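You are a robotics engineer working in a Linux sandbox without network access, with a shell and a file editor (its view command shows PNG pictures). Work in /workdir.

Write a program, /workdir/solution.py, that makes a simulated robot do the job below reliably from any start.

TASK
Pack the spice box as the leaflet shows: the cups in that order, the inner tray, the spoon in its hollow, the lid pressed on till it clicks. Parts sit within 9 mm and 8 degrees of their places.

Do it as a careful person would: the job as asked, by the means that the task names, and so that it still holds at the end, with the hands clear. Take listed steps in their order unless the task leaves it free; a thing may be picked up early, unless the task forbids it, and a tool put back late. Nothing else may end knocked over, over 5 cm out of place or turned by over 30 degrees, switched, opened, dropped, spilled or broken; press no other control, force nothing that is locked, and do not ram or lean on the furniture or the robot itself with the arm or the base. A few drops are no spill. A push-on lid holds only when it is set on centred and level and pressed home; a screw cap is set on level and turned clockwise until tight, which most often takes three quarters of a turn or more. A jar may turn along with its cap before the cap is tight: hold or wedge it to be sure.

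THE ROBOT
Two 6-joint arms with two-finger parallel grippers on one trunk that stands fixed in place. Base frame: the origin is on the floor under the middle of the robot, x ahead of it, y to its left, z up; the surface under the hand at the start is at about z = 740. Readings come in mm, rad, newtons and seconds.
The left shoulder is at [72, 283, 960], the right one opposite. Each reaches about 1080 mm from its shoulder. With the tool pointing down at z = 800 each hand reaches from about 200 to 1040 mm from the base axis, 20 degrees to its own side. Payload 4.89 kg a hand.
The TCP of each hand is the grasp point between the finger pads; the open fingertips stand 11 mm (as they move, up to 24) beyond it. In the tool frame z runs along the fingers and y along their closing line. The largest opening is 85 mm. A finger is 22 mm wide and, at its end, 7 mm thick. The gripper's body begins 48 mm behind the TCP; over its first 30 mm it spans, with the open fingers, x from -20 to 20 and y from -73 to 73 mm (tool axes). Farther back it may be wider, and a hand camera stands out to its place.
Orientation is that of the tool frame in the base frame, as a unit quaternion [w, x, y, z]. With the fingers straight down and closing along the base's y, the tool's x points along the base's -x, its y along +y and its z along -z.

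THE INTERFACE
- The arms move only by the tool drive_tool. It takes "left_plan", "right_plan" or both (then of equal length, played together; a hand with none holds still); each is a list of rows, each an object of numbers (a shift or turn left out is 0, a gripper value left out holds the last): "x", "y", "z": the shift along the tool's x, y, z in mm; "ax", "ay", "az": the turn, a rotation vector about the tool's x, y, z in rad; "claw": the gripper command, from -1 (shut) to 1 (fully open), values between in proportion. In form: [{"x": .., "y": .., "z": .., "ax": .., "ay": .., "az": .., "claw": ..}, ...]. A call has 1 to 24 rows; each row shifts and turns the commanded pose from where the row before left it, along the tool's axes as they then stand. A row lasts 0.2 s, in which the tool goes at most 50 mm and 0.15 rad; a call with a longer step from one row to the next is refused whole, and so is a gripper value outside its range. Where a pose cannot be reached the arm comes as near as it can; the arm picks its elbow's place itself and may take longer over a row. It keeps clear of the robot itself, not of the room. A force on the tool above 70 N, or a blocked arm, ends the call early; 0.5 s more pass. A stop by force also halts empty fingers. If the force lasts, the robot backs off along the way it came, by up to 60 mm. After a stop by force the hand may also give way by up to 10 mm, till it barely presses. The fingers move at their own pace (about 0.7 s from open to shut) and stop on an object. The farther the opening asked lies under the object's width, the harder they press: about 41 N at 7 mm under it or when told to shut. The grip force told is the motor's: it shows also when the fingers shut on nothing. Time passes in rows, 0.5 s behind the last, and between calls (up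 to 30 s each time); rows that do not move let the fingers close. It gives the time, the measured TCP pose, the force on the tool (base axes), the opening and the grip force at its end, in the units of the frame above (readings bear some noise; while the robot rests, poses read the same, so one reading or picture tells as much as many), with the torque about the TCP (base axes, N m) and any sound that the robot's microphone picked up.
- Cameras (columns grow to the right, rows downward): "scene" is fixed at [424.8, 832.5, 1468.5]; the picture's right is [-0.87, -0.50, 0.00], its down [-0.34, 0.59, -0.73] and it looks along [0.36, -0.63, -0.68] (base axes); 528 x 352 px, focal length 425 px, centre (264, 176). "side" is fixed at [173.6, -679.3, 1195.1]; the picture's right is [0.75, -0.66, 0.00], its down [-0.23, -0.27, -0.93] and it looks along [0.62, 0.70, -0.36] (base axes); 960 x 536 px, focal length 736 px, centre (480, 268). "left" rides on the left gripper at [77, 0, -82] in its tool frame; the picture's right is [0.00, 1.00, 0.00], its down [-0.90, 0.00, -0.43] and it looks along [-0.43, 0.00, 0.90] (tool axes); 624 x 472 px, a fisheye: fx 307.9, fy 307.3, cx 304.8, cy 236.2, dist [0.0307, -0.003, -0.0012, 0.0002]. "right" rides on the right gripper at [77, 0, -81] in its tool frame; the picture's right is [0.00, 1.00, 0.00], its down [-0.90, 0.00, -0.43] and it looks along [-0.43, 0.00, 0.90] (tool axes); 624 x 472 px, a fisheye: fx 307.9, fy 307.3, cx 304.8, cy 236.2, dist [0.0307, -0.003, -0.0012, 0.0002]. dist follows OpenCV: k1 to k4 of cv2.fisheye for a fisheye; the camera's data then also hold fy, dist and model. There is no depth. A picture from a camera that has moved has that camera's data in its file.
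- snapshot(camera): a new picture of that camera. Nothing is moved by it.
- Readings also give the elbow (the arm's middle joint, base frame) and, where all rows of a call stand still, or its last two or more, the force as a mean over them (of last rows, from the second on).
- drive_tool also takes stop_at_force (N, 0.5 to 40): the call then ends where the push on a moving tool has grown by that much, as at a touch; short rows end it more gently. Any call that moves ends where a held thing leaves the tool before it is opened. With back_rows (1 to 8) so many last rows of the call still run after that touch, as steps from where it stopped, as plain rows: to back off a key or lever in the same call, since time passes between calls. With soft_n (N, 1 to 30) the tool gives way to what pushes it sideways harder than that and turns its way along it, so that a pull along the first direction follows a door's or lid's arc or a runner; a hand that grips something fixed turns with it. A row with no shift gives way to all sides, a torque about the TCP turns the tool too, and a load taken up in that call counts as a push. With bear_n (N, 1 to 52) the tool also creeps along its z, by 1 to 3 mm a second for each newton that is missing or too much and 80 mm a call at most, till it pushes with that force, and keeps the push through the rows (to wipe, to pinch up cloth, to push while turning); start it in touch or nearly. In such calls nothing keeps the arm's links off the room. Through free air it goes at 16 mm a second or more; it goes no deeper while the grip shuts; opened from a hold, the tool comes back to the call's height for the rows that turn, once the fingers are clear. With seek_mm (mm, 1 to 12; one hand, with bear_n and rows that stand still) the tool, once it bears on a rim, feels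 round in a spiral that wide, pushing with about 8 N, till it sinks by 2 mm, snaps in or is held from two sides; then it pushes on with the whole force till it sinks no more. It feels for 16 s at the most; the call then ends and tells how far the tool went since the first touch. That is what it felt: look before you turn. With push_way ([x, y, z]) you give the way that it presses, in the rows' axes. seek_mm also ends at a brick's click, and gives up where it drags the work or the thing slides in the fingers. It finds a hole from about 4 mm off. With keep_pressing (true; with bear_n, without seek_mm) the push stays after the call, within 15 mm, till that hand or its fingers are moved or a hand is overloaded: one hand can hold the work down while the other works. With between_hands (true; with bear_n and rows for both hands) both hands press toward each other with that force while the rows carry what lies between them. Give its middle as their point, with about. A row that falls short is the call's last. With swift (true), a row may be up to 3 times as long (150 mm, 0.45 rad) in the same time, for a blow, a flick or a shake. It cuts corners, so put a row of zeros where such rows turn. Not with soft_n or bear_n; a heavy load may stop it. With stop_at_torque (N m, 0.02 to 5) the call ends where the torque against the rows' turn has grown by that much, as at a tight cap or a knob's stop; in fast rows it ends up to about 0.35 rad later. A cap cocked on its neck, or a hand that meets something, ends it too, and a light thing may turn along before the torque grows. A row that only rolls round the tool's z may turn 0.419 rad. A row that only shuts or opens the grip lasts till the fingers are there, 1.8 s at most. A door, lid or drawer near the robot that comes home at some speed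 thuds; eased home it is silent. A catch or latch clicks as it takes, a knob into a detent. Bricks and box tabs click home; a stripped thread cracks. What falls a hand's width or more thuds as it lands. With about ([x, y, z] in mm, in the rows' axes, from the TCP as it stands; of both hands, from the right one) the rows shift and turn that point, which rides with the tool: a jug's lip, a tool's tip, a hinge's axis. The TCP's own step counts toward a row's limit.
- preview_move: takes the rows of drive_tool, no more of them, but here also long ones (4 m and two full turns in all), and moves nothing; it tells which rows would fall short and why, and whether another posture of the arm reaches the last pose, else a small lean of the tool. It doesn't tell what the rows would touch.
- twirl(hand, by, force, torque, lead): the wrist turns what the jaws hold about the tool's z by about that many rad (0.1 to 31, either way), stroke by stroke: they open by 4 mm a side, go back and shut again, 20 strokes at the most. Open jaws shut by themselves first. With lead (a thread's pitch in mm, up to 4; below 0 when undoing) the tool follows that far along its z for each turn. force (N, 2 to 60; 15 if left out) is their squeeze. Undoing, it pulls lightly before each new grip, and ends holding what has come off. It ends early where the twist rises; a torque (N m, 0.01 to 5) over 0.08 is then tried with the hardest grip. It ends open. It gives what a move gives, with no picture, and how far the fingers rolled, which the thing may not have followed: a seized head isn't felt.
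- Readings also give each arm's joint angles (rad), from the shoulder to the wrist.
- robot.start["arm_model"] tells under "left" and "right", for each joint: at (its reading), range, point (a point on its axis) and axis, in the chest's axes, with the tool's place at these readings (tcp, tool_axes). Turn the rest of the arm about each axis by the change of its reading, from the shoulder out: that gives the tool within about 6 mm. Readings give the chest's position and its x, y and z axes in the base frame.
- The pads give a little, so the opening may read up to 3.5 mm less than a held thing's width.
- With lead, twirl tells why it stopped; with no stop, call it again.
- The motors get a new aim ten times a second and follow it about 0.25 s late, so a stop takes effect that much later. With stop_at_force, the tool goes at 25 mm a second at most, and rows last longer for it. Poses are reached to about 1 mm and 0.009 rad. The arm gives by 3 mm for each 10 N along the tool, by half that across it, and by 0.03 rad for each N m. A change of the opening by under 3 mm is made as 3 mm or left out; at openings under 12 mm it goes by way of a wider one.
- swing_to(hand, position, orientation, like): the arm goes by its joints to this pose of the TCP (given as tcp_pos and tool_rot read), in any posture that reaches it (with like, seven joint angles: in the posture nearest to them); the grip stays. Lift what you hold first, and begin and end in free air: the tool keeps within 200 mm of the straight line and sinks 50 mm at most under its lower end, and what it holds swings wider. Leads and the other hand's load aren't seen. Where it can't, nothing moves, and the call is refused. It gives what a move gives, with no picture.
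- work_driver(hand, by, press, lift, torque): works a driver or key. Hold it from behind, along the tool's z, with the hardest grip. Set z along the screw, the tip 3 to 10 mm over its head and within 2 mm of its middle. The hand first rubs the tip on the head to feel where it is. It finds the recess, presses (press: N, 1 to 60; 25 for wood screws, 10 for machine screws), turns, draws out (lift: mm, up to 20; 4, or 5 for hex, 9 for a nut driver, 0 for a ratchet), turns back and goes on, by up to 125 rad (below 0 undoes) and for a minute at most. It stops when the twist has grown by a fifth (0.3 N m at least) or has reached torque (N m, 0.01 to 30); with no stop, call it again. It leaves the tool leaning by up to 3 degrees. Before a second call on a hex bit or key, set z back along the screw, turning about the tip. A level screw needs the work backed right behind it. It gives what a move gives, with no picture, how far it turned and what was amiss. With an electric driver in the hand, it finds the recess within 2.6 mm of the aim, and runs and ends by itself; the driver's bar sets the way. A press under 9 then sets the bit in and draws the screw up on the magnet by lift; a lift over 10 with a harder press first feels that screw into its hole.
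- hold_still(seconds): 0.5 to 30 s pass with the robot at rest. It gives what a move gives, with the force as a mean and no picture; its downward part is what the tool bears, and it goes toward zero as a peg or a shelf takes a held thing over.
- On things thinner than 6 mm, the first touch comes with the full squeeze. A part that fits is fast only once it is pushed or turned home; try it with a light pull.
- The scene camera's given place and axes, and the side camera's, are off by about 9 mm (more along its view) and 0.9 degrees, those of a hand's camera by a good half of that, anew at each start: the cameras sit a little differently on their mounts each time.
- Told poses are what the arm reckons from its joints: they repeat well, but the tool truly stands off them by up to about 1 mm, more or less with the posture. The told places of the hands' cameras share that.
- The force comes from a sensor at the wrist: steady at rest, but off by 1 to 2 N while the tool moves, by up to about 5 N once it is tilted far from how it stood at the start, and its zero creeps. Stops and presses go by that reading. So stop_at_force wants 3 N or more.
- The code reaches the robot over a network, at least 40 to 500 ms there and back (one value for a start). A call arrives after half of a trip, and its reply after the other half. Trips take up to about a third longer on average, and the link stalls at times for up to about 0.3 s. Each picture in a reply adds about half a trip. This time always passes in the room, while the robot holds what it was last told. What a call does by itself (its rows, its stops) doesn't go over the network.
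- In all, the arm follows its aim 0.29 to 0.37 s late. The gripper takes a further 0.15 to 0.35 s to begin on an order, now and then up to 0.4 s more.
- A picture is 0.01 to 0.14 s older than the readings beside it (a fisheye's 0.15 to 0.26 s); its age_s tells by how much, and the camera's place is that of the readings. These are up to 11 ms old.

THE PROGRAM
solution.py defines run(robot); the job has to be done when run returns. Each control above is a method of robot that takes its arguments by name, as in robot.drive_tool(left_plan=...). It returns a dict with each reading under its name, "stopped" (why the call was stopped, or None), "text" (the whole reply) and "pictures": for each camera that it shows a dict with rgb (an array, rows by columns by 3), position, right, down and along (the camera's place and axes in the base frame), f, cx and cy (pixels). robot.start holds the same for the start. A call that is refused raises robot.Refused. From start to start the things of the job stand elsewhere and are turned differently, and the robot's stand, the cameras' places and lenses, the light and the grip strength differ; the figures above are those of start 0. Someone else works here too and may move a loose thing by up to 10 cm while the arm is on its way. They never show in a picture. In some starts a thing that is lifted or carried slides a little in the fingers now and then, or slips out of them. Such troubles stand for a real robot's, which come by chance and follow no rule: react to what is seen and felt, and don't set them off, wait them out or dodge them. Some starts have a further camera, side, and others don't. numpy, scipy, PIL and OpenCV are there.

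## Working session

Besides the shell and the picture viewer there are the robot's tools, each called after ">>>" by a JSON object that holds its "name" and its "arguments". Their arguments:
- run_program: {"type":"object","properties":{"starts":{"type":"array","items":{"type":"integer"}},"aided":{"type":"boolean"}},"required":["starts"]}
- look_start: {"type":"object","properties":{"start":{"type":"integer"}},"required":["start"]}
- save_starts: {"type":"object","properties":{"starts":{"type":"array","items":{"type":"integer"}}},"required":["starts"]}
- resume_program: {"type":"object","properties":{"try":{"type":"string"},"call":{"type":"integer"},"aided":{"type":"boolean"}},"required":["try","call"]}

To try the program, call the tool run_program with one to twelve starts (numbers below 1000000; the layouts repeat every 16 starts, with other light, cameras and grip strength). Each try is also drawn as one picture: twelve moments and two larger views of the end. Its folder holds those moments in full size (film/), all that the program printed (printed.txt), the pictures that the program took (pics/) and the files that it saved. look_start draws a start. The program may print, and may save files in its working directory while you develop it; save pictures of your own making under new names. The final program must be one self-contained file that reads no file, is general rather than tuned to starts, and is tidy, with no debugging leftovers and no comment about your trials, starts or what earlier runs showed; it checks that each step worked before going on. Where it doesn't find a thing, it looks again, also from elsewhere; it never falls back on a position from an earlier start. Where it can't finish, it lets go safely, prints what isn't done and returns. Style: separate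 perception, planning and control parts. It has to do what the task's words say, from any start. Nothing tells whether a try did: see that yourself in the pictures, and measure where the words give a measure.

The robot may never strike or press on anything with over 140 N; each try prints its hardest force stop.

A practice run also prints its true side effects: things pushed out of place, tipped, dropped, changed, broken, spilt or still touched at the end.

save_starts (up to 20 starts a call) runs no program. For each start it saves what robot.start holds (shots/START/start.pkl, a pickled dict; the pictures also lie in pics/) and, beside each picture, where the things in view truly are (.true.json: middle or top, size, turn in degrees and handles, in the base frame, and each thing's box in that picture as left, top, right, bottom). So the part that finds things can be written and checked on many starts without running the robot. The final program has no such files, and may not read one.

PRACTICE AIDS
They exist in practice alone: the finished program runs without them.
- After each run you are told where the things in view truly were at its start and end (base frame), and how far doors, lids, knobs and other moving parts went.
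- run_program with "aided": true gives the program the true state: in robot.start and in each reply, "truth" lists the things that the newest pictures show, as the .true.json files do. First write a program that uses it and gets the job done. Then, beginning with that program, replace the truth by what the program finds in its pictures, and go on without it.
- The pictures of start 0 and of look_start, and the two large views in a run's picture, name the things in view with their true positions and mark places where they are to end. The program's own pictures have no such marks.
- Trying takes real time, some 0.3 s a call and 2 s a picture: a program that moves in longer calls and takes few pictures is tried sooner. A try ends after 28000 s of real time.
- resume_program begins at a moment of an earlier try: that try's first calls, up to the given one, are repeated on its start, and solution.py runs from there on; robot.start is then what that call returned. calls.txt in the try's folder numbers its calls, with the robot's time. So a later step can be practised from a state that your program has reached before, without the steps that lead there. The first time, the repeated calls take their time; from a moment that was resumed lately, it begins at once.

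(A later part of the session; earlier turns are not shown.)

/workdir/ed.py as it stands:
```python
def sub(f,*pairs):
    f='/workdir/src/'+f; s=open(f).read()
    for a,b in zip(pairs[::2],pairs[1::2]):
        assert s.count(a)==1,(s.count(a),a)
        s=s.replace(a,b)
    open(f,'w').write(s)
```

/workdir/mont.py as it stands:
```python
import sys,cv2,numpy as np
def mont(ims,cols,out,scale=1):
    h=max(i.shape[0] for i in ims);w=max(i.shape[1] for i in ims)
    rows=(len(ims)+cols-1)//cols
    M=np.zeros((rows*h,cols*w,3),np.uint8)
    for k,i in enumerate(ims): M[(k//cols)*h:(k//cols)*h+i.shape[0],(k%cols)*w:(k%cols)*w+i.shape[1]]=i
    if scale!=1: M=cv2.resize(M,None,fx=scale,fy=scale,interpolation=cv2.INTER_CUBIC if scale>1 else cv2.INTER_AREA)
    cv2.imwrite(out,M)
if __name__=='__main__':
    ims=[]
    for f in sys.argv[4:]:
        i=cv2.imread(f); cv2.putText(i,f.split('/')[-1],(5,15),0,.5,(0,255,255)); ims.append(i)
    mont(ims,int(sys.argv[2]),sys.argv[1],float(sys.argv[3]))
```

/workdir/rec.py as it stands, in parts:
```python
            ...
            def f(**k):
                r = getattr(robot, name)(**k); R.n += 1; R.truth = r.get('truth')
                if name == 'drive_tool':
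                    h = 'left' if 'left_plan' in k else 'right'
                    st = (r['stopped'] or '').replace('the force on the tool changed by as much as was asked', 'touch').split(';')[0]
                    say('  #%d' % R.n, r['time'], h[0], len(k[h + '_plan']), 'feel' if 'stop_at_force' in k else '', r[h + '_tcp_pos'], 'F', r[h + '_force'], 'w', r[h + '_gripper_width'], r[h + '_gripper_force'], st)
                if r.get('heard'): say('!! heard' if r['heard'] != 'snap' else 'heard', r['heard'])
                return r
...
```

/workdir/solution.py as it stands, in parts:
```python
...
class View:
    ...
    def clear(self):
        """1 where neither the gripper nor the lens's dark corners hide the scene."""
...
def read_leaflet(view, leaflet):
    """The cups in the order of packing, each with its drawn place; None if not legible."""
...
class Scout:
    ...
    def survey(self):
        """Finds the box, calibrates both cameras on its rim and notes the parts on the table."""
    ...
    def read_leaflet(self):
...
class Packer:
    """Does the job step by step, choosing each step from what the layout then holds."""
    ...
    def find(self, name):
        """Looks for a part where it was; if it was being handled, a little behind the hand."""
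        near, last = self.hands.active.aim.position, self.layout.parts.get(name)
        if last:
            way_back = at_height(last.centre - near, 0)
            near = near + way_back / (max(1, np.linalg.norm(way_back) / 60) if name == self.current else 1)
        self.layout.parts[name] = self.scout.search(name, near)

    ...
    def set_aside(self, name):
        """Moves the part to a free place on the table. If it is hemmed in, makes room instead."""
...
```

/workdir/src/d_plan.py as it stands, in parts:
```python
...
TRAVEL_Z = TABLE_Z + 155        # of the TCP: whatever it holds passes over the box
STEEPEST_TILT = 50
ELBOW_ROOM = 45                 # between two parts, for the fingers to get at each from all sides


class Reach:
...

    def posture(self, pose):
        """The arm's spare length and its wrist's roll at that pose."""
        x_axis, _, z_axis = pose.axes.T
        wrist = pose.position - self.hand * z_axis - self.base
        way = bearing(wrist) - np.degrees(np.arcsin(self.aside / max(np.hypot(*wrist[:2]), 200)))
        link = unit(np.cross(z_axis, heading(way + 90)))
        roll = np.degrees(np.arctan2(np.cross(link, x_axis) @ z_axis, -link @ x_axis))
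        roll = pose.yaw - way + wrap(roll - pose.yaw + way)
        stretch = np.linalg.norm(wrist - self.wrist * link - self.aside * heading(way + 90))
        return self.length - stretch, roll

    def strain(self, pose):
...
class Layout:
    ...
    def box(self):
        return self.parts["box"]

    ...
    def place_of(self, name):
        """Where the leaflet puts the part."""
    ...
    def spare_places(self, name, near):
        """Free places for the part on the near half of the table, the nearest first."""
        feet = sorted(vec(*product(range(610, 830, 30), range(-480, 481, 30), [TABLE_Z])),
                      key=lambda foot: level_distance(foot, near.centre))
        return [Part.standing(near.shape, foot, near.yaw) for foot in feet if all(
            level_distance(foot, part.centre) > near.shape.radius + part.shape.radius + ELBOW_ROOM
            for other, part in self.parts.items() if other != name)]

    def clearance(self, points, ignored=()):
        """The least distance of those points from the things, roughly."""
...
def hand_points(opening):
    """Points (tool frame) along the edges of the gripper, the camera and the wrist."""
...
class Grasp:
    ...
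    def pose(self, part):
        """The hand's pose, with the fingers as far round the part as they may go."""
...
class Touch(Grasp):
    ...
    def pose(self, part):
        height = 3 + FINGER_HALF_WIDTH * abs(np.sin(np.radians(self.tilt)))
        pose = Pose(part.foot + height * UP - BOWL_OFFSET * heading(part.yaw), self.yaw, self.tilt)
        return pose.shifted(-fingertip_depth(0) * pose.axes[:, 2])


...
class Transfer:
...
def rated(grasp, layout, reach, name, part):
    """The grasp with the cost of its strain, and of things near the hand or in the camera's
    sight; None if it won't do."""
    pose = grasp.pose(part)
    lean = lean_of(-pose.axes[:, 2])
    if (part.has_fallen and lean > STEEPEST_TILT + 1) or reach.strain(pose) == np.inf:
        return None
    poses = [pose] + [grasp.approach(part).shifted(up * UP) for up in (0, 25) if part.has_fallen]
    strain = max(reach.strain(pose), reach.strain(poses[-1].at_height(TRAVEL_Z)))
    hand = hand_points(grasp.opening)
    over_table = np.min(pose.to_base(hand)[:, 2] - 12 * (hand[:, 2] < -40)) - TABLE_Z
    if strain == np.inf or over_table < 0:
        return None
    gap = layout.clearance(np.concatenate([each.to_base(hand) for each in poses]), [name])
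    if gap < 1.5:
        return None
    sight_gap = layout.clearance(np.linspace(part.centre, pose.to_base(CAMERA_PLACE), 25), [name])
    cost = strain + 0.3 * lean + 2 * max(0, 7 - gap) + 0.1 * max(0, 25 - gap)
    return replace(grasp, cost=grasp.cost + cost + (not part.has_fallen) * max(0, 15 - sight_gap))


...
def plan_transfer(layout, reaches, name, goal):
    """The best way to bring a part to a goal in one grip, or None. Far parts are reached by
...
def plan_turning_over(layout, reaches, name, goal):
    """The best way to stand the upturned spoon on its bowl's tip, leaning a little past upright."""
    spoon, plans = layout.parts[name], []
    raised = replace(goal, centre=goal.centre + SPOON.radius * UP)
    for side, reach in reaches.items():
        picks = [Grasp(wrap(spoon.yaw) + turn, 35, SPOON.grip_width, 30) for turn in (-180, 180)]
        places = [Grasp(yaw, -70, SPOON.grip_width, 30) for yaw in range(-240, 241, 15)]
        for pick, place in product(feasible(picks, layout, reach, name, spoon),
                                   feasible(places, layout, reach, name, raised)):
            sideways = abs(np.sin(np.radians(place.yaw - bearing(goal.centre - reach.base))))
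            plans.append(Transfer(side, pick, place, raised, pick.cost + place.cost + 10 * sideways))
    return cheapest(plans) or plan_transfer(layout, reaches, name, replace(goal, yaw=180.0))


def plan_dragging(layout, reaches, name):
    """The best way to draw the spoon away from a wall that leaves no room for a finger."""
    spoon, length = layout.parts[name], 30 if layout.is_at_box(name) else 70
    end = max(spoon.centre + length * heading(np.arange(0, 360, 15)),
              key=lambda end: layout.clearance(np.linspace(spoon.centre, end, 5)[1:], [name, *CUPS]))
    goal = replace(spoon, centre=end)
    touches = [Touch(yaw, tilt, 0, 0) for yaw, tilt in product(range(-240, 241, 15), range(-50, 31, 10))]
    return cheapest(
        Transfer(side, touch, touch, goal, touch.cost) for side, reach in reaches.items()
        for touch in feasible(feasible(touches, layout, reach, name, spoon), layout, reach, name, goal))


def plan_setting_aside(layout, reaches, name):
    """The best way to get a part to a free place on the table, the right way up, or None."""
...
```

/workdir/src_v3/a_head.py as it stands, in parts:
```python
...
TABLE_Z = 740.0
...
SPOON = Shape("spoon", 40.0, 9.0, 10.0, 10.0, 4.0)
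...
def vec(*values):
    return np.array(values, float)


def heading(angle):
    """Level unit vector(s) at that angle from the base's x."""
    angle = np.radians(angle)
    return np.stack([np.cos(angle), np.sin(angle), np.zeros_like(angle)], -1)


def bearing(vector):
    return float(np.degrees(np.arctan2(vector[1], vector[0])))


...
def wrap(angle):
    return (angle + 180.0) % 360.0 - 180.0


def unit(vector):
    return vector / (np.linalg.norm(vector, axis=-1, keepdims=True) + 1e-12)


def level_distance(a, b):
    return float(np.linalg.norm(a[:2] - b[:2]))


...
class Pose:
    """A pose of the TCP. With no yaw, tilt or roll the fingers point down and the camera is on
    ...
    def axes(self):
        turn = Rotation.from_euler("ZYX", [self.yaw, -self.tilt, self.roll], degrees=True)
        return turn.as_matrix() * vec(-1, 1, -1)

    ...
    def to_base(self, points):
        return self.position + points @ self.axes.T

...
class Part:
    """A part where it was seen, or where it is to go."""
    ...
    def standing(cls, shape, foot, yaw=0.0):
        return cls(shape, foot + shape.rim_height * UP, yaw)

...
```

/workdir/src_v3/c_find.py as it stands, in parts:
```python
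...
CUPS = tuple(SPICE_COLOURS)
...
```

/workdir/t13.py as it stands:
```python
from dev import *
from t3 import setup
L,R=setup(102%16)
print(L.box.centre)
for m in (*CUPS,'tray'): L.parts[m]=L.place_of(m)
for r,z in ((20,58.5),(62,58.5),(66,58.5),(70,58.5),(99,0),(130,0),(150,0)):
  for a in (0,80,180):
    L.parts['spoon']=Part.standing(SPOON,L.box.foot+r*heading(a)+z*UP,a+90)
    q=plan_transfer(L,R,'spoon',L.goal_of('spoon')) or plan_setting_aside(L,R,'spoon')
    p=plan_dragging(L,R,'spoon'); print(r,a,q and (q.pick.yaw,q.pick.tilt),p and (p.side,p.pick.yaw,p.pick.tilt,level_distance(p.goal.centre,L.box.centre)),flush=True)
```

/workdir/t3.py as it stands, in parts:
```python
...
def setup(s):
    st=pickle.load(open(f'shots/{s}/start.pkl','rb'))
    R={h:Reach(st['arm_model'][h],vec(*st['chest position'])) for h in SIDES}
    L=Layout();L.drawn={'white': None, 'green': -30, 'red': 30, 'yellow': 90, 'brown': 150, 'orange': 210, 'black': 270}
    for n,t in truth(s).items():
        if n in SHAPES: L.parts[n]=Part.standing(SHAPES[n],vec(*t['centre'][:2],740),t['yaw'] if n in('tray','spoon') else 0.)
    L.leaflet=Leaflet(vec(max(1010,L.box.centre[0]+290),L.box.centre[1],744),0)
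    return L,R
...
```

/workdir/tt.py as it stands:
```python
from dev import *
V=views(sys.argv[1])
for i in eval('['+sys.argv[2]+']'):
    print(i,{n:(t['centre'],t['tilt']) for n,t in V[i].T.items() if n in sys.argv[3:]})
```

```bash
cd /workdir && cat dev.py | head -30; cat > ty.py <<'EOF'
import pickle,sys,re
for r in sys.argv[1:]:
    log=pickle.load(open(f'runs/{r}/log.pkl','rb'))
    tm={}
    for l in open(f'runs/{r}/trace.txt'):
        m=re.match(r'  #(\d+) ([\d.]+) ',l)
        if m: tm[int(m.group(1))]=float(m.group(2))
    out=[]
    for i,e in enumerate(log):
        for t in e['truth'] or []:
            if 'tray' in t['name'] and t['centre'][2]>795 and t['centre'][2]<835:
                out.append('v%d t%.0f(%.1f %.1f %.1f|%.1f)'%(i,tm.get(e['call']-1,0),*t['centre'],t['yaw']))
    print(r,' '.join(out))
EOF
python3 ty.py 017_start108 017_start110 015_start209 016_start104 013_start206
```

```text
import glob,pickle,numpy as np,cv2,time,sys
exec(''.join(open(f).read() for f in sorted(glob.glob('/workdir/src/*.py'))))
from mont import mont
np.set_printoptions(suppress=True,precision=2,linewidth=200)
def short(n):
    return n.split()[0] if n.endswith('cup') else n.split()[-1]
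def oldviews(f):
    out=[]
    for l in pickle.load(open(f,'rb')):
        for h,p in l['pictures'].items():
            if h not in SIDES: continue
            r=l['last'];q=r[h+'_tool_rot']
            v=View(p,Pose.from_axes(r[h+'_tcp_pos'],Rotation.from_quat([*q[1:],q[0]]).as_matrix()),r[h+'_gripper_width'])
            v.T={short(t['name']):t for t in l.get('truth',[])};v.side=h;v.tag=l['tag'];out.append(v)
    return out
def bgr(v): return np.ascontiguousarray(v.picture['rgb'][...,::-1])
def draw(im,v,P,col=(0,255,0)):
    for u in v.project(P).reshape(-1,2): cv2.circle(im,(int(round(u[0])),int(round(u[1]))),0,col,-1)
def views(run):
    out=[]
    L=pickle.load(open(glob.glob(f'/workdir/runs/{run}/log.pkl')[0],'rb'))
    M={l['side']:l['mount'] for l in L}
    for l in L:
        p=dict(l['picture']);p['rgb']=cv2.imdecode(p['rgb'],1)
        v=View(p,Pose(*l['tool']),l['opening'],M[l['side']]);v.side=l['side'];v.call=l['call']
        v.T={short(t['name']):t for t in l['truth'] or []};out.append(v)
    b=[v for v in out[8:18] if 'box' in v.T]
    if b:
        box=Part(BOX,at_height(b[0].T['box']['centre'],812.2))
        for s in SIDES:
017_start108 v100 t617(661.0 -142.0 830.0|-91.0) v101 t628(660.0 -142.0 805.0|-73.0) v102 t630(660.0 -142.0 805.0|-73.0) v103 t633(660.0 -142.0 805.0|-73.0) v104 t637(660.0 -142.0 805.0|-73.0) v105 t639(660.0 -142.0 805.0|-73.0) v118 t718(661.0 -143.0 830.0|-91.0) v119 t729(661.0 -143.0 805.0|-91.0) v120 t738(661.0 -143.0 805.0|-91.0) v121 t741(661.0 -143.0 805.0|-91.0) v122 t754(661.0 -143.0 805.0|-91.0) v123 t756(661.0 -143.0 805.0|-91.0) v124 t759(661.0 -143.0 805.0|-91.0) v125 t763(661.0 -143.0 805.0|-91.0) v126 t766(661.0 -143.0 805.0|-91.0) v127 t779(661.0 -143.0 805.0|-91.0) v128 t782(661.0 -143.0 805.0|-91.0) v129 t786(661.0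 -143.0 805.0|-91.0) v130 t789(661.0 -143.0 805.0|-91.0) v131 t797(661.0 -143.0 805.0|-91.0) v132 t800(661.0 -143.0 805.0|-91.0) v133 t804(661.0 -143.0 805.0|-91.0) v134 t806(661.0 -143.0 805.0|-91.0)
017_start110 v100 t630(674.0 66.0 830.0|-89.0) v101 t641(675.0 67.0 805.0|-89.0) v102 t645(675.0 67.0 805.0|-89.0) v103 t648(675.0 67.0 805.0|-89.0) v104 t663(673.0 66.0 805.0|-66.0) v105 t666(673.0 66.0 805.0|-66.0) v106 t706(673.0 66.0 805.0|-66.0) v107 t709(673.0 66.0 805.0|-66.0) v108 t752(673.0 66.0 805.0|-66.0) v109 t754(673.0 66.0 805.0|-66.0) v110 t779(673.0 66.0 805.0|-66.0) v111 t782(673.0 66.0 805.0|-66.0) v112 t785(673.0 66.0 805.0|-66.0) v113 t787(673.0 66.0 805.0|-66.0) v114 t790(673.0 66.0 805.0|-66.0) v115 t795(673.0 66.0 805.0|-66.0) v116 t798(673.0 66.0 805.0|-66.0) v124 t852(673.0 66.0 829.0|-90.0) v125 t863(674.0 66.0 805.0|-90.0) v126 t867(674.0 66.0 805.0|-90.0) v127 t870(674.0 66.0 805.0|-90.0) v128 t882(674.0 66.0 805.0|-90.0) v129 t885(674.0 66.0 805.0|-90.0) v130 t928(674.0 66.0 805.0|-90.0) v131 t931(674.0 66.0 805.0|-90.0) v132 t973(674.0 66.0 805.0|-90.0) v133 t976(674.0 66.0 805.0|-90.0) v134 t998(674.0 66.0 805.0|-90.0) v135 t1001(674.0 66.0 805.0|-90.0)
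015_start209 v72 t414(703.0 163.0 829.0|-90.0) v73 t425(701.0 164.0 805.0|-95.0) v74 t432(701.0 164.0 805.0|-95.0) v75 t435(701.0 164.0 805.0|-95.0) v76 t441(701.0 164.0 805.0|-95.0) v77 t450(701.0 164.0 805.0|-95.0) v78 t454(701.0 164.0 805.0|-95.0) v79 t464(701.0 164.0 805.0|-95.0) v80 t476(701.0 164.0 805.0|-95.0) v81 t478(701.0 164.0 805.0|-95.0) v82 t485(701.0 164.0 805.0|-95.0) v83 t488(701.0 164.0 805.0|-95.0) v84 t491(701.0 164.0 805.0|-95.0) v85 t520(702.0 164.0 805.0|-95.0)
016_start104 v82 t580(744.0 212.0 821.0|127.0) v83 t583(744.0 212.0 821.0|127.0) v84 t590(744.0 212.0 821.0|127.0) v85 t592(744.0 212.0 821.0|127.0) v93 t651(744.0 141.0 829.0|-90.0) v94 t662(743.0 140.0 805.0|-96.0) v95 t665(743.0 140.0 805.0|-96.0) v96 t668(743.0 140.0 805.0|-96.0) v97 t672(743.0 140.0 805.0|-96.0) v98 t674(743.0 140.0 805.0|-96.0) v106 t726(744.0 141.0 828.0|-90.0) v107 t737(744.0 141.0 805.0|-90.0) v108 t744(744.0 141.0 805.0|-90.0) v109 t747(744.0 141.0 805.0|-90.0) v110 t753(744.0 141.0 805.0|-90.0) v111 t762(744.0 141.0 805.0|-90.0) v112 t766(744.0 141.0 805.0|-90.0) v113 t776(744.0 141.0 805.0|-90.0) v114 t788(744.0 141.0 805.0|-90.0) v115 t791(744.0 141.0 805.0|-90.0) v116 t804(745.0 141.0 805.0|-90.0) v117 t807(745.0 141.0 805.0|-90.0) v118 t811(745.0 141.0 805.0|-90.0) v119 t815(745.0 141.0 805.0|-90.0) v120 t822(745.0 141.0 805.0|-90.0) v121 t826(745.0 141.0 805.0|-90.0) v122 t830(745.0 141.0 805.0|-90.0) v123 t886(744.0 141.0 805.0|-90.0) v124 t889(744.0 141.0 805.0|-90.0) v125 t892(744.0 141.0 805.0|-90.0) v126 t904(744.0 141.0 805.0|-90.0) v127 t907(744.0 141.0 805.0|-90.0) v128 t914(744.0 141.0 805.0|-90.0) v129 t917(744.0 141.0 805.0|-90.0) v130 t920(744.0 141.0 805.0|-90.0) v131 t948(745.0 141.0 805.0|-90.0)
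013_start206 v71 t388(675.0 66.0 829.0|-89.0) v72 t397(674.0 66.0 805.0|-75.0) v73 t399(674.0 66.0 805.0|-75.0) v74 t403(674.0 66.0 805.0|-75.0) v75 t405(674.0 66.0 805.0|-75.0) v84 t450(675.0 67.0 829.0|-90.0) v85 t460(674.0 67.0 805.0|-90.0) v86 t463(674.0 67.0 805.0|-90.0) v87 t466(674.0 67.0 805.0|-90.0) v88 t472(674.0 67.0 805.0|-90.0) v89 t478(674.0 67.0 805.0|-90.0) v90 t481(674.0 67.0 805.0|-90.0) v91 t490(674.0 67.0 805.0|-90.0) v92 t496(674.0 67.0 805.0|-90.0) v93 t498(674.0 67.0 805.0|-90.0) v94 t505(674.0 67.0 805.0|-90.0) v95 t508(674.0 67.0 805.0|-90.0) v96 t511(674.0 67.0 805.0|-90.0) v97 t535(674.0 67.0 805.0|-90.0)
```

```bash
cd /workdir && sed -n 486,504p runs/017_start102/trace.txt | cut -c1-130 | grep -v view; sed -n 487,545p runs/017_start106/trace.txt | cut -c1-130 | grep -v ' view [0-9]*$' | grep 'plan\|feel\| 3  \['; python3 tt.py 017_start106 114,116,118,120 spoon;  python3 tt.py 017_start110 105,107,109,111,129,131,133,135 spoon; sed -n 442,492p runs/017_start110/trace.txt | cut -c1-130 | grep 'plan\|feel\| 3  \[\|stopped'
```

```text
plan spoon left tilt 35 -70 yaw -109 -> 150 open 30 cost 38.6
  #353 805.1 l 11  [873.0, 107.7, 894.3] F [1.4, 0.0, 0.7] w 85.2 0.1 
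  #354 807.0 l 3  [872.9, 107.7, 894.4] F [1.6, 0.2, 0.9] w 29.7 0.1 
  #355 812.5 l 24 feel [872.9, 107.7, 782.3] F [1.1, 0.2, 0.5] w 29.7 0.1 
  #356 813.4 l 1 feel [872.9, 107.7, 782.5] F [1.4, 0.1, 0.0] w 29.7 0.1 
  #357 815.1 l 5 feel [872.9, 107.9, 767.8] F [1.1, 0.1, 0.6] w 29.7 0.1 
  #358 816.9 l 3  [872.9, 107.9, 767.9] F [1.1, 0.1, 0.8] w 9.9 27.3 
  #359 819.2 l 8  [873.3, 107.9, 894.7] F [1.3, -0.3, 0.6] w 9.9 26.5 
  #360 824.7 l 24  [831.9, 184.2, 895.5] F [1.1, 0.2, -0.1] w 9.9 27.0 
  #361 828.6 l 16  [807.7, 228.3, 895.7] F [2.0, -1.1, 4.1] w 9.9 26.5 
  #362 834.9 l 24 feel [808.5, 229.6, 829.7] F [2.3, -0.7, 3.9] w 9.9 26.6 stopped in row 24 (left hand): the arm was blocked (for
  #363 836.4 l 3  [808.6, 229.7, 829.8] F [2.3, -1.0, 3.7] w 16.8 0.1 
  #364 838.3 l 6  [808.5, 229.8, 895.3] F [1.6, -1.0, 3.8] w 16.8 0.1 
  #365 843.9 l 24  [844.0, 202.9, 999.3] F [0.8, 1.1, 0.4] w 85.2 0.0 
  #366 845.0 l 2  [844.0, 202.9, 999.8] F [0.1, 1.5, 1.1] w 85.2 0.1 
  #368 847.6 l 7  [777.6, 252.4, 955.8] F [0.3, 1.1, 0.8] w 85.2 0.1 
plan spoon left tilt 35 -70 yaw -25 -> 135 open 30 cost 37.8
  #351 806.0 l 3  [844.3, 168.5, 895.6] F [-1.6, 0.6, 1.8] w 30.2 0.1 
  #352 811.7 l 24 feel [844.2, 168.6, 783.1] F [-1.5, 0.7, 2.0] w 30.2 0.0 
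  #353 812.7 l 1 feel [844.2, 168.6, 783.1] F [-1.6, 0.8, 2.1] w 30.2 0.0 
  #354 814.5 l 5 feel [844.1, 168.8, 768.0] F [-1.2, 0.8, 2.2] w 30.2 0.0 
  #355 816.5 l 3  [844.1, 168.8, 768.0] F [-1.4, 0.8, 2.3] w 10.1 39.5 
  #359 832.0 l 24 feel [799.9, 196.5, 812.9] F [-1.8, 1.6, 1.9] w 10.1 39.9 stopped in row 24 (left hand): the arm was blocked (fo
  #360 833.8 l 3  [800.8, 196.7, 812.0] F [-2.1, 2.1, 1.8] w 16.9 0.0 
plan spoon left tilt 35 -70 yaw -94 -> 150 open 30 cost 38.2
  #368 850.4 l 3  [771.7, 224.5, 894.5] F [-0.5, 1.0, 1.3] w 30.2 0.0 
  #369 856.0 l 24 feel [771.0, 224.9, 782.0] F [-0.6, 1.1, 1.7] w 30.2 0.0 
  #370 857.1 l 1 feel [771.0, 224.9, 782.0] F [-0.6, 1.0, 1.7] w 30.2 0.1 
  #371 858.9 l 5 feel [771.1, 224.7, 768.1] F [-0.4, 1.0, 1.4] w 30.2 0.2 
  #372 860.9 l 3  [771.0, 224.8, 768.1] F [-0.3, 1.2, 1.3] w 10.1 40.0 
  #376 878.6 l 24 feel [746.7, 228.9, 829.6] F [-2.3, 1.8, 1.5] w 10.1 40.0 stopped in row 23 (left hand): the arm was blocked (fo
  #377 880.3 l 3  [746.7, 228.9, 829.7] F [-2.2, 1.7, 1.3] w 16.9 0.1 
  #380 889.4 l 3  [783.9, 202.4, 999.8] F [-0.1, -0.1, 1.1] w 85.3 0.1 
plan spoon left tilt 35 -70 yaw -13 -> 150 open 30 cost 37.2
  #385 897.1 l 3  [699.8, 228.0, 894.6] F [-1.3, 0.4, 1.8] w 29.9 0.0 
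  #386 902.7 l 24 feel [699.5, 227.3, 782.8] F [-1.6, 0.4, 2.3] w 29.9 0.0 
  #387 903.7 l 1 feel [699.5, 227.3, 782.6] F [-1.6, 0.5, 2.4] w 29.9 0.0 
  #388 905.5 l 5 feel [699.5, 227.4, 768.3] F [-1.4, 0.0, 2.2] w 29.9 0.0 
  #389 907.6 l 3  [699.5, 227.4, 768.2] F [-1.3, 0.5, 2.5] w 10.1 39.9 
  #393 923.1 l 24 feel [705.8, 221.7, 829.7] F [-1.8, 1.8, 1.7] w 10.1 40.0 stopped in row 23 (left hand): the arm was blocked (fo
  #394 924.9 l 3  [705.9, 221.8, 829.9] F [-1.5, 1.8, 1.7] w 16.9 0.1 
  #397 934.0 l 3  [753.0, 202.1, 999.7] F [0.2, -0.2, 0.8] w 85.3 0.1 
114 {'spoon': ([863.0, 161.0, 745.0], 180)}
116 {'spoon': ([769.0, 204.0, 745.0], 180)}
118 {'spoon': ([718.0, 223.0, 748.0], 66)}
120 {'spoon': ([667.0, 242.0, 745.0], 0)}
105 {'spoon': ([705.0, 211.0, 745.0], 180)}
107 {'spoon': ([731.0, 239.0, 745.0], 180)}
109 {'spoon': ([690.0, 244.0, 748.0], 89)}
111 {'spoon': ([684.0, 261.0, 745.0], 0)}
129 {'spoon': ([740.0, 190.0, 745.0], 180)}
131 {'spoon': ([731.0, 239.0, 745.0], 180)}
133 {'spoon': ([695.0, 277.0, 745.0], 180)}
135 {'spoon': ([693.0, 281.0, 745.0], 180)}
plan spoon left tilt 0 0 yaw 81 -> 0 open 21 cost 10.5
  #308 674.6 l 3  [703.3, 200.2, 895.0] F [0.5, 0.4, 0.3] w 21.3 0.1 
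  #309 680.3 l 24 feel [702.5, 200.3, 779.7] F [0.0, 0.3, 0.0] w 21.3 0.0 
  #310 681.6 l 2 feel [702.5, 200.3, 779.7] F [0.1, 0.6, 0.0] w 21.3 0.1 
  #311 683.4 l 5 feel [702.7, 200.4, 765.5] F [-0.1, 0.5, 0.3] w 21.3 0.1 
  #312 685.4 l 3  [702.6, 200.3, 765.6] F [-0.3, 0.6, 0.5] w 10.1 23.6 
  #315 696.9 l 24 feel [720.4, 239.3, 801.2] F [-0.4, 0.0, 0.1] w 10.1 23.7 
  #316 700.0 l 13 feel [719.7, 239.9, 765.6] F [-0.1, 0.6, 1.4] w 10.1 23.6 stopped in row 12 (left hand): touch
  #317 701.9 l 3  [719.7, 239.9, 765.6] F [0.3, 0.4, 0.0] w 17.1 0.0 
plan spoon left tilt 35 -70 yaw 1 -> 150 open 30 cost 38.1
  #324 714.6 l 3  [709.8, 239.9, 895.2] F [1.5, 1.3, -0.2] w 29.7 0.1 
  #325 720.3 l 24 feel [710.3, 239.8, 782.7] F [1.2, 1.0, 0.1] w 29.7 0.1 
  #326 721.3 l 1 feel [710.3, 239.9, 782.7] F [1.3, 1.2, 0.2] w 29.7 0.0 
  #327 723.2 l 5 feel [710.2, 239.7, 768.1] F [0.7, 0.9, 0.0] w 29.7 0.0 
  #328 725.0 l 3  [710.3, 239.7, 768.3] F [0.3, 0.3, -0.2] w 10.1 23.4 
  #331 734.8 l 3  [704.3, 249.5, 894.7] F [1.2, 3.0, -1.6] w 10.1 23.8 
  #332 740.8 l 24 feel [705.8, 249.6, 828.5] F [1.4, 2.8, -2.6] w 10.1 23.7 stopped in row 23 (left hand): the arm was blocked (fo
  #333 742.6 l 3  [705.8, 249.6, 828.7] F [1.7, 2.7, -2.3] w 17.1 0.1 
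plan spoon left tilt 0 0 yaw 30 -> 0 open 21 cost 14.6
  #341 762.4 l 3  [681.1, 238.2, 894.4] F [0.2, 0.9, 0.7] w 20.4 0.1 
  #342 768.1 l 24 feel [681.2, 239.0, 779.9] F [-0.8, 0.8, 0.5] w 20.4 0.2 
  #343 769.3 l 2 feel [681.2, 239.0, 779.9] F [-0.7, 0.9, 0.4] w 20.4 0.1 
  #344 771.2 l 5 feel [681.4, 238.8, 765.6] F [0.2, 0.0, 0.5] w 20.4 0.1 
  #345 773.0 l 3  [681.4, 238.8, 765.7] F [-0.1, -0.1, 0.8] w 10.1 24.0 
  #347 777.0 l 7  [687.0, 259.4, 894.7] F [-0.2, 0.4, 0.5] w 0.0 19.5 stopped in row 4 (left hand): the held thing left the tool
```

```bash
cd /workdir && grep -h 'blocked' runs/*/trace.txt | cut -c1-330 | head -3; grep -l 'blocked' runs/*/trace.txt; ls runs/017_start102 runs/017_start102/film | head -40; sed -n 360,364p runs/017_start102/calls.txt | cut -c1-400; python3 - <<'EOF'
import pickle,numpy as np
np.set_printoptions(suppress=True,precision=2)
s=pickle.load(open('/workdir/shots/0/start.pkl','rb'))
m=s['arm_model']['left']
for k in m: print(k,np.array(m[k]))
EOF
```

```text
  #362 834.9 l 24 feel [808.5, 229.6, 829.7] F [2.3, -0.7, 3.9] w 9.9 26.6 stopped in row 24 (left hand): the arm was blocked (forearm on something outside)
  #359 832.0 l 24 feel [799.9, 196.5, 812.9] F [-1.8, 1.6, 1.9] w 10.1 39.9 stopped in row 24 (left hand): the arm was blocked (forearm on something outside)
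  #376 878.6 l 24 feel [746.7, 228.9, 829.6] F [-2.3, 1.8, 1.5] w 10.1 40.0 stopped in row 23 (left hand): the arm was blocked (forearm on something outside)
runs/017_start102/trace.txt
runs/017_start106/trace.txt
runs/017_start110/trace.txt
runs/017_start102:
calls.txt
film
film.png
log.pkl
pics
printed.txt
solution.py
states.pkl
trace.txt

runs/017_start102/film:
00_0s.png
01_44s.png
02_71s.png
03_124s.png
04_165s.png
05_236s.png
06_312s.png
07_430s.png
08_539s.png
09_754s.png
10_882s.png
11_997s.png
360 824.7 s drive_tool
361 828.6 s drive_tool
362 834.9 s drive_tool
363 836.4 s drive_tool
364 838.3 s drive_tool
at [-0.09 -0.1   0.    1.89  1.79  1.57 -0.09]
range [[-2.97  2.97]
 [-1.66  1.95]
 [ 0.    0.  ]
 [ 0.03  2.86]
 [-1.15  4.76]
 [-2.97  2.97]
 [-3.05  3.05]]
point [[ 60.  420.    0. ]
 [ 72.2 282.5   0. ]
 [ 72.2 282.5   0. ]
 [ 18.6 409.3 422.9]
 [399.8 443.1 337.8]
 [411.  316.6 337.8]
 [510.6 325.4 237.8]]
axis [[ 0.    0.   -1.  ]
 [-0.09  1.    0.  ]
 [ 0.    0.    0.  ]
 [-0.09  1.    0.  ]
 [ 0.09 -1.    0.  ]
 [ 1.    0.09  0.  ]
 [-0.    0.    1.  ]]
slides [False False False False False False False]
tcp [510.7 325.4  95.8]
tool_axes [[-1.  0. -0.]
 [ 0.  1. -0.]
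 [ 0. -0. -1.]]
```

```bash
cd /workdir && python3 - <<'EOF'
from ed import sub
sub('d_plan.py',
'''    def posture(self, pose):
        """The arm's spare length and its wrist's roll at that pose."""
        x_axis, _, z_axis = pose.axes.T
        wrist = pose.position - self.hand * z_axis - self.base
        way = bearing(wrist) - np.degrees(np.arcsin(self.aside / max(np.hypot(*wrist[:2]), 200)))
        link = unit(np.cross(z_axis, heading(way + 90)))
        roll = np.degrees(np.arctan2(np.cross(link, x_axis) @ z_axis, -link @ x_axis))
        roll = pose.yaw - way + wrap(roll - pose.yaw + way)
        stretch = np.linalg.norm(wrist - self.wrist * link - self.aside * heading(way + 90))
        return self.length - stretch, roll
''','''    def wrist_joints(self, pose):
        """The arm's bearing at that pose, and its three wrist joints from the forearm out."""
        last = pose.position - self.hand * pose.axes[:, 2]
        swerve = np.arcsin(self.aside / max(level_distance(last, self.base), 200))
        way = bearing(last - self.base) - np.degrees(swerve)
        middle = last - self.wrist * unit(np.cross(pose.axes[:, 2], heading(way + 90)))
        return way, vec(middle - self.aside * heading(way + 90), middle, last)

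    def posture(self, pose):
        """The arm's spare length and its wrist's roll at that pose."""
        way, (first, middle, last) = self.wrist_joints(pose)
        roll = -bearing((middle - last) @ pose.axes * vec(1, -1, 1))
        return self.length - np.linalg.norm(first - self.base), pose.yaw - way + wrap(roll - pose.yaw + way)
''',
'''    hand = hand_points(grasp.opening)
    over_table = np.min(pose.to_base(hand)[:, 2] - 12 * (hand[:, 2] < -40)) - TABLE_Z
    if strain == np.inf or over_table < 0:
        return None
    gap = layout.clearance(np.concatenate([each.to_base(hand) for each in poses]), [name])
    if gap < 1.5:
''','''    hand, wrist = hand_points(grasp.opening), np.linspace(*reach.wrist_joints(pose)[1][:2], 6)
    lowest = np.r_[pose.to_base(hand)[:, 2] - 12 * (hand[:, 2] < -40), wrist[:, 2] - WRIST_RADIUS].min()
    if strain == np.inf or lowest < TABLE_Z:
        return None
    gap = layout.clearance(np.concatenate([each.to_base(hand) for each in poses]), [name])
    if gap < 1.5 or layout.clearance(wrist) < WRIST_RADIUS:
''',
'''STEEPEST_TILT = 50
''','''STEEPEST_TILT = 50
WRIST_RADIUS = 52
''',
'''            sideways = abs(np.sin(np.radians(place.yaw - bearing(goal.centre - reach.base))))
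            plans.append(Transfer(side, pick, place, raised, pick.cost + place.cost + 10 * sideways))
''','''            sideways = abs(np.sin(np.radians(place.yaw - bearing(goal.centre - reach.base))))
            plans.append(Transfer(side, pick, place, raised, pick.cost + place.cost + 10 * sideways))
''',
'''    end = max(spoon.centre + length * heading(np.arange(0, 360, 15)),
              key=lambda end: layout.clearance(np.linspace(spoon.centre, end, 5)[1:], [name, *CUPS]))
''','''    outline = np.linspace(-1, 1, 5)[:, None] * SPOON.radius * heading(spoon.yaw)
    end = max(spoon.centre + length * heading(np.arange(0, 360, 15)), key=lambda end: sum(
        layout.clearance(points, [name, *CUPS]) for points in (end + outline, np.linspace(spoon.centre, end))))
''')
sub('d_plan.py',"-bearing((middle - last) @ pose.axes * vec(1, -1, 1))","bearing((middle - last) @ pose.axes)")
EOF
cat > t14.py <<'EOF'
from dev import *
from t3 import setup
L,R=setup(102%16)
def old(self,pose):
    x_axis, _, z_axis = pose.axes.T
    wrist = pose.position - self.hand * z_axis - self.base
    way = bearing(wrist) - np.degrees(np.arcsin(self.aside / max(np.hypot(*wrist[:2]), 200)))
    link = unit(np.cross(z_axis, heading(way + 90)))
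    roll = np.degrees(np.arctan2(np.cross(link, x_axis) @ z_axis, -link @ x_axis))
    roll = pose.yaw - way + wrap(roll - pose.yaw + way)
    stretch = np.linalg.norm(wrist - self.wrist * link - self.aside * heading(way + 90))
    return self.length - stretch, roll
rng=np.random.default_rng(0)
print(max(abs(np.subtract(old(r,p),r.posture(p))).max() for r in R.values() for p in [Pose(vec(700,0,800)+rng.normal(0,100,3),*rng.uniform(-1,1,3)*(200,70,30)) for _ in range(200)]))
print(R['left'].wrist_joints(Pose(vec(808.5,229.6,829.7),150,-70)),R['left'].wrist_joints(Pose(vec(799.9,196.5,812.9),135,-70)))
for m in (*CUPS,'tray'): L.parts[m]=L.place_of(m)
for c,y in (((867,91),71),((900,500),0),((704,230),-99),((740,300),180)):
    L.parts['spoon']=replace(Part.standing(SPOON,vec(*c,740),y),has_fallen=True)
    p=plan_setting_aside(L,R,'spoon'); print(p.side,p.pick,p.place,p.goal.centre)
EOF
OMP_NUM_THREADS=1 python3 t14.py; OMP_NUM_THREADS=1 python3 t13.py; cat t3.py
```

```text
2.2737367544323206e-13
(np.float64(6.010031889113115), array([[556.73, 472.3 , 821.35],
       [570.76, 339.02, 821.35],
       [611.54, 343.32, 912.48]])) (np.float64(7.12370647953363), array([[571.89, 483.97, 809.72],
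       [588.51, 351.  , 809.72],
       [639.08, 357.32, 895.68]]))
left Grasp(yaw=-109.0, tilt=35, width=10.0, opening=30, cost=np.float64(11.591823117605538)) Grasp(yaw=150, tilt=-70, width=10.0, opening=30, cost=np.float64(24.48944312909679)) [820. 210. 789.]
left Grasp(yaw=0.0, tilt=0, width=10.0, opening=21.0, cost=np.float64(0.14407389000872534)) Grasp(yaw=180.0, tilt=0, width=10.0, opening=32.0, cost=np.float64(3.2015334344187227)) [820. 480. 749.]
left Grasp(yaw=81.0, tilt=0, width=10.0, opening=21.0, cost=np.float64(1.4381518119727494)) Grasp(yaw=0.0, tilt=0, width=10.0, opening=32.0, cost=np.float64(0.014501444433985497)) [700. 270. 749.]
left Grasp(yaw=0.0, tilt=35, width=10.0, opening=30, cost=np.float64(10.512611825813417)) Grasp(yaw=150, tilt=-70, width=10.0, opening=30, cost=np.float64(22.593507033587453)) [730. 300. 789.]
[680.   79.  812.2]
20 0 None ('right', 90, 0, 50.0)
20 80 None ('left', -15, 0, 49.95431550637137)
20 180 None ('left', -15, 0, 50.0)
62 0 None ('left', -30, 0, 33.92279360849673)
62 80 None ('right', 60, 0, 32.871190407324576)
62 180 None ('right', 150, 0, 33.92279360849674)
66 0 None ('right', 150, -40, 36.0)
66 80 None ('left', -120, -30, 36.20868674167412)
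66 180 None ('left', -30, -40, 36.0)
70 0 None ('right', 180, -50, 40.0)
70 80 None ('left', -120, -50, 40.19928193406778)
70 180 None ('left', 0, -50, 40.0)
99 0 None None
99 80 None ('left', 60, -40, 168.8438880017621)
99 180 None ('right', 165, -40, 169.0)
130 0 (50.0, -25) ('left', -180, -10, 200.0)
130 80 (130.0, -25) ('left', -105, 0, 199.8267837535043)
130 180 (-130.0, -25) ('left', -15, 0, 200.0)
150 0 (50.0, 0) ('left', -45, 0, 205.54620503652572)
150 80 (130.0, 0) ('left', 30, 0, 219.81830829102162)
150 180 (-130.0, 0) ('left', -15, 0, 220.0)
from dev import *
import json
def truth(s):
    T={}
    for f in glob.glob(f'/workdir/shots/{s}/pics/*.true.json'):
        for t in json.load(open(f))['things']: T[short(t['name'])]=t
    return T
def setup(s):
    st=pickle.load(open(f'shots/{s}/start.pkl','rb'))
    R={h:Reach(st['arm_model'][h],vec(*st['chest position'])) for h in SIDES}
    L=Layout();L.drawn={'white': None, 'green': -30, 'red': 30, 'yellow': 90, 'brown': 150, 'orange': 210, 'black': 270}
    for n,t in truth(s).items():
        if n in SHAPES: L.parts[n]=Part.standing(SHAPES[n],vec(*t['centre'][:2],740),t['yaw'] if n in('tray','spoon') else 0.)
    L.leaflet=Leaflet(vec(max(1010,L.box.centre[0]+290),L.box.centre[1],744),0)
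    return L,R
if __name__=='__main__':
  for s in range(16):
    L,R=setup(s);out=[];t=time.time()
    for n in L.unpacked:
        if n not in L.parts: L.parts[n]=L.place_of(n);out.append(n+'?');continue
        p=plan_transfer(L,R,n,L.goal_of(n))
        if not p:
            q=plan_transfer(L,R,n,L.spare_places(n,L.parts[n])[0]);out.append(f'{n}:ASIDE {q and q.pick}')
        elif p.cost>12: out.append(f'{n}:{p.side[0]}{p.pick.tilt},{p.pick.yaw:.0f}>{p.place.yaw:.0f} o{p.pick.opening:.0f} c{p.cost:.0f}')
        L.parts[n]=L.place_of(n)
    print(s,round(time.time()-t,1),' | '.join(out))
```

```bash
cd /workdir && python3 - <<'EOF'
from ed import sub
sub('d_plan.py',"WRIST_RADIUS = 52\n","WRIST_ROOM = 95                 # that the forearm's end needs round its axis\n",
"- WRIST_RADIUS]","- WRIST_ROOM]","< WRIST_RADIUS","< WRIST_ROOM")
EOF
OMP_NUM_THREADS=1 python3 t14.py | tail -4 & OMP_NUM_THREADS=1 python3 t3.py | cut -c1-250; wait
cat > flip.py <<'EOF'


def run(robot):
    p = Packer(robot); L = p.layout
    p.scout.survey(); p.scout.read_leaflet()
    rng = np.random.default_rng(int(abs(L.box.centre[1]) * 1000))
    for k in range(6):
        try:
            plan = plan_transfer(L, p.hands.reaches, 'spoon', L.spare_places('spoon', L.parts['spoon'])[0])
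            L.parts['spoon'] = replace(L.parts['spoon'], has_fallen=True)
            L.tried.clear()
            p.set_aside('spoon')
        except Mishap as m: print(m)
        p.find('spoon'); print('upturned', L.parts['spoon'].has_fallen)
EOF
cat src/*.py flip.py rec.py > solution.py
```

```text
left Grasp(yaw=-109.0, tilt=35, width=10.0, opening=30, cost=np.float64(11.591823117605538)) Grasp(yaw=105, tilt=-70, width=10.0, opening=30, cost=np.float64(21.928815302452488)) [820. 210. 789.]
left Grasp(yaw=0.0, tilt=0, width=10.0, opening=21.0, cost=np.float64(0.14407389000872534)) Grasp(yaw=180.0, tilt=0, width=10.0, opening=32.0, cost=np.float64(3.2015334344187227)) [820. 480. 749.]
left Grasp(yaw=81.0, tilt=0, width=10.0, opening=21.0, cost=np.float64(1.4381518119727494)) Grasp(yaw=0.0, tilt=0, width=10.0, opening=32.0, cost=np.float64(0.014501444433985497)) [700. 270. 749.]
left Grasp(yaw=0.0, tilt=35, width=10.0, opening=30, cost=np.float64(10.512611825813417)) Grasp(yaw=45, tilt=-70, width=10.0, opening=30, cost=np.float64(21.121055905753902)) [730. 300. 789.]
0 10.0 red:r-20,170>130 o36 c20 | brown:l15,0>40 o36 c15 | lid:r0,20>20 o52 c14
1 10.7 red:r-25,170>130 o36 c22 | lid:r0,30>30 o52 c14
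2 17.0 red:r15,10>-40 o36 c15 | lid:r0,30>30 o52 c14
3 12.7 black:l10,-10>-160 o36 c13 | spoon:r-30,182>90 o32 c34 | lid:r0,0>0 o52 c14
4 16.4 yellow:l15,-10>-10 o36 c14 | lid:r0,0>0 o52 c14
5 11.4 orange:r15,40>100 o36 c15 | lid:l0,-30>-30 o52 c14
6 11.0 red:r15,20>-40 o36 c16 | spoon:l-20,100>-90 o32 c21 | lid:r0,10>10 o52 c14
7 9.6 red:l-20,130>130 o36 c18 | lid:r0,30>30 o52 c14
8 9.1 white:r-15,-130>-130 o36 c12 | black:l-25,140>20 o36 c22 | spoon:l-35,144>-90 o32 c28 | lid:r0,30>30 o52 c14
9 8.8 orange:r15,30>100 o36 c16 | black:l15,-50>-160 o36 c17 | lid:r0,0>0 o52 c14
10 9.3 white:r-25,-150>-130 o36 c18 | spoon:l20,27>-90 o32 c24 | lid:r0,10>10 o52 c14
11 9.6 green:r15,-10>-100 o36 c16 | brown:r20,30>40 o36 c21 | lid:r0,10>10 o52 c14
12 8.5 orange:r-35,170>-30 o36 c32 | lid:r0,-10>-10 o52 c14
13 10.9 green:r-35,-160>110 o36 c55 | lid:r0,30>30 o52 c14
14 12.3 brown:r-25,-150>-130 o36 c22 | orange:r15,30>100 o36 c15 | lid:l0,-30>-30 o52 c14
15 12.3 red:l-30,140>130 o36 c26 | lid:l0,-30>-30 o52 c14
```

>>> {"name": "run_program", "arguments": {"starts": [105,108], "aided": true}}

```text
start 105: the program ran to its end; ended at 380 s after 144 calls; force stops 0; side effects: none; picture: runs/018_start105/film.png
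truly, at the start (base frame, mm): round spice box middle [768.0, -42.0, 776.0], turned -3.0 degrees; white salt cup middle [865.0, -387.0, 764.0], turned -6.0 degrees; yellow turmeric cup middle [872.0, 425.0, 764.0], turned 49.0 degrees; red chilli powder cup middle [955.0, -392.0, 764.0], turned -166.0 degrees; green fennel seed cup middle [836.0, -272.0, 764.0], turned -40.0 degrees; black mustard seed cup middle [944.0, 79.0, 764.0], turned -43.0 degrees; orange sambar powder cup middle [935.0, -40.0, 764.0], turned -165.0 degrees; brown cumin cup middle [924.0, -189.0, 764.0], turned 177.0 degrees; inner tray middle [761.0, 191.0, 749.0], turned -72.0 degrees; spice spoon middle [729.0, 389.0, 745.0], turned -26.0 degrees; spice box lid middle [604.0, -337.0, 759.0], turned -137.0 degrees
truly, at the end (base frame, mm): round spice box middle [768.0, -42.0, 776.0], turned -3.0 degrees; white salt cup middle [865.0, -387.0, 764.0], turned -6.0 degrees; yellow turmeric cup middle [872.0, 425.0, 764.0], turned 49.0 degrees; red chilli powder cup middle [955.0, -392.0, 764.0], turned -166.0 degrees; green fennel seed cup middle [836.0, -272.0, 764.0], turned -40.0 degrees; black mustard seed cup middle [944.0, 79.0, 764.0], turned -43.0 degrees; orange sambar powder cup middle [935.0, -40.0, 764.0], turned -165.0 degrees; brown cumin cup middle [924.0, -189.0, 764.0], turned 177.0 degrees; inner tray middle [761.0, 191.0, 749.0], turned -72.0 degrees; spice spoon middle [699.0, 494.0, 745.0], turned 160.0 degrees; spice box lid middle [604.0, -337.0, 759.0], turned -137.0 degrees

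start 108: the program ran to its end; ended at 318 s after 127 calls; force stops 0; side effects: none; picture: runs/018_start108/film.png
truly, at the start (base frame, mm): round spice box middle [660.0, -142.0, 776.0], turned 139.0 degrees; white salt cup middle [903.0, -485.0, 764.0], turned -129.0 degrees; yellow turmeric cup middle [766.0, 309.0, 764.0], turned -120.0 degrees; red chilli powder cup middle [948.0, -189.0, 764.0], turned 42.0 degrees; green fennel seed cup middle [967.0, -303.0, 764.0], turned -47.0 degrees; black mustard seed cup middle [868.0, 224.0, 764.0], turned -58.0 degrees; orange sambar powder cup middle [998.0, -40.0, 764.0], turned -6.0 degrees; brown cumin cup middle [864.0, -41.0, 764.0], turned 99.0 degrees; inner tray middle [621.0, 130.0, 749.0], turned 87.0 degrees; spice spoon middle [803.0, 64.0, 745.0], turned -30.0 degrees; spice box lid middle [658.0, -399.0, 759.0], turned -88.0 degrees
truly, at the end (base frame, mm): round spice box middle [660.0, -142.0, 776.0], turned 139.0 degrees; white salt cup middle [903.0, -485.0, 764.0], turned -129.0 degrees; yellow turmeric cup middle [766.0, 309.0, 764.0], turned -120.0 degrees; red chilli powder cup middle [948.0, -189.0, 764.0], turned 42.0 degrees; green fennel seed cup middle [967.0, -303.0, 764.0], turned -47.0 degrees; black mustard seed cup middle [868.0, 224.0, 764.0], turned -58.0 degrees; orange sambar powder cup middle [998.0, -40.0, 764.0], turned -6.0 degrees; brown cumin cup middle [864.0, -41.0, 764.0], turned 99.0 degrees; inner tray middle [621.0, 130.0, 749.0], turned 87.0 degrees; spice spoon middle [741.0, 130.0, 745.0], turned 121.0 degrees; spice box lid middle [658.0, -399.0, 759.0], turned -88.0 degrees
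```

```bash
cd /workdir && for s in 105 108; do grep 'plan\|stopped\|^!!' runs/018_start$s/trace.txt | grep -v set_aside | cut -c1-170 | sed 's/F \[.*\] w/w/'; python3 tt.py 018_start$s $(grep 'found spoon' runs/018_start$s/trace.txt | awk '{print $NF}' | paste -sd,) spoon; done
```

```text
plan spoon left tilt 35 -70 yaw 151 -> 60 open 30 cost 42.2
  #54 132.9 l 6 feel [747.9, 400.3, 791.3] w 10.1 37.7 stopped in row 4 (left hand): touch
!! found spoon (760.0 416.6 749.0 yaw 56.0 lean 0.0 q 0.85) view 21
!! upturned True
plan spoon left tilt 35 -70 yaw -124 -> 120 open 30 cost 43.6
  #71 181.1 l 7 feel [755.8, 414.4, 790.2] w 10.1 37.3 stopped in row 5 (left hand): touch
!! found spoon (753.1 416.9 749.0 yaw 123.0 lean 0.0 q 0.88) view 23
!! upturned False
plan spoon left tilt 35 -70 yaw -57 -> 135 open 30 cost 40.5
  #88 227.8 l 6 feel [712.3, 440.1, 791.5] w 10.1 38.0 stopped in row 5 (left hand): touch
!! found spoon (706.1 444.4 749.0 yaw 136.0 lean 0.0 q 0.87) view 25
!! upturned True
plan spoon left tilt 35 -70 yaw -44 -> 45 open 30 cost 39.0
  #104 271.4 l 6 feel [705.6, 469.1, 791.8] w 10.1 38.1 stopped in row 4 (left hand): touch
!! found spoon (708.7 470.7 749.0 yaw 44.0 lean 0.0 q 0.96) view 27
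!! upturned False
plan spoon left tilt 35 -70 yaw -136 -> 60 open 30 cost 41.8
  #121 318.4 l 6 feel [714.8, 501.5, 791.8] w 10.1 38.0 stopped in row 4 (left hand): touch
!! found spoon (734.2 494.8 749.0 yaw 55.0 lean 0.0 q 0.92) view 29
!! upturned False
plan spoon left tilt 35 -70 yaw -125 -> 135 open 30 cost 41.8
  #138 366.9 l 7 feel [722.8, 500.6, 791.1] w 10.1 37.7 stopped in row 6 (left hand): touch
!! found spoon (699.2 493.4 749.0 yaw 161.0 lean 0.0 q 1.01) view 31
!! upturned False
21 {'spoon': ([760.0, 414.0, 745.0], 180)}
23 {'spoon': ([754.0, 417.0, 745.0], 0)}
25 {'spoon': ([708.0, 443.0, 745.0], 180)}
27 {'spoon': ([708.0, 470.0, 745.0], 0)}
29 {'spoon': ([734.0, 494.0, 745.0], 0)}
31 {'spoon': ([699.0, 494.0, 745.0], 0)}
plan spoon left tilt 0 0 yaw -32 -> -180 open 21 cost 4.9
  #54 128.6 l 13 feel [780.2, 60.2, 766.2] w 9.9 38.2 stopped in row 12 (left hand): touch
!! found spoon (789.6 60.6 749.0 yaw 179.0 lean 0.0 q 0.95) view 21
!! upturned False
plan spoon left tilt 35 -70 yaw -1 -> 90 open 30 cost 43.5
  #70 173.4 l 6 feel [779.9, 76.9, 791.2] w 9.9 37.8 stopped in row 5 (left hand): touch
!! found spoon (766.1 82.3 749.0 yaw 92.0 lean 0.0 q 0.90) view 23
!! upturned False
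plan spoon left tilt 35 -70 yaw -88 -> 90 open 30 cost 44.5
  #88 223.3 l 7 feel [790.0, 88.3, 790.4] w 9.9 37.6 stopped in row 6 (left hand): touch
!! found spoon (778.8 89.7 749.0 yaw 99.0 lean 0.0 q 0.94) view 25
!! upturned False
plan spoon left tilt 35 -70 yaw -81 -> 90 open 30 cost 44.3
  #103 260.6 l 24  [779.9, 100.3, 895.1] w 0.0 30.4 stopped in row 10 (left hand): the held thing left the tool
!! heard thud
!! the part slipped out of the fingers
!! found spoon (739.7 131.7 749.0 yaw 121.0 lean 0.0 q 0.83) view 27
!! upturned True
plan spoon left tilt 0 0 yaw -19 -> 0 open 34 cost 31.2
  #112 284.9 l 5 feel [735.3, 140.1, 772.6] w 33.9 0.1 stopped in row 4 (left hand): touch
!! the fingers met something over the spoon
!! found spoon (738.9 131.7 749.0 yaw 124.0 lean 0.0 q 0.80) view 29
!! upturned True
plan spoon left tilt 0 0 yaw -16 -> 0 open 34 cost 30.5
  #122 310.3 l 5 feel [733.7, 140.2, 773.1] w 34.6 0.1 stopped in row 4 (left hand): touch
!! the fingers met something over the spoon
!! found spoon (738.7 131.7 749.0 yaw 125.0 lean 0.0 q 0.82) view 31
!! upturned True
21 {'spoon': ([790.0, 60.0, 745.0], 0)}
23 {'spoon': ([766.0, 82.0, 745.0], 0)}
25 {'spoon': ([779.0, 89.0, 745.0], 0)}
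27 {'spoon': ([741.0, 130.0, 745.0], 180)}
29 {'spoon': ([741.0, 130.0, 745.0], 180)}
31 {'spoon': ([741.0, 130.0, 745.0], 180)}
```

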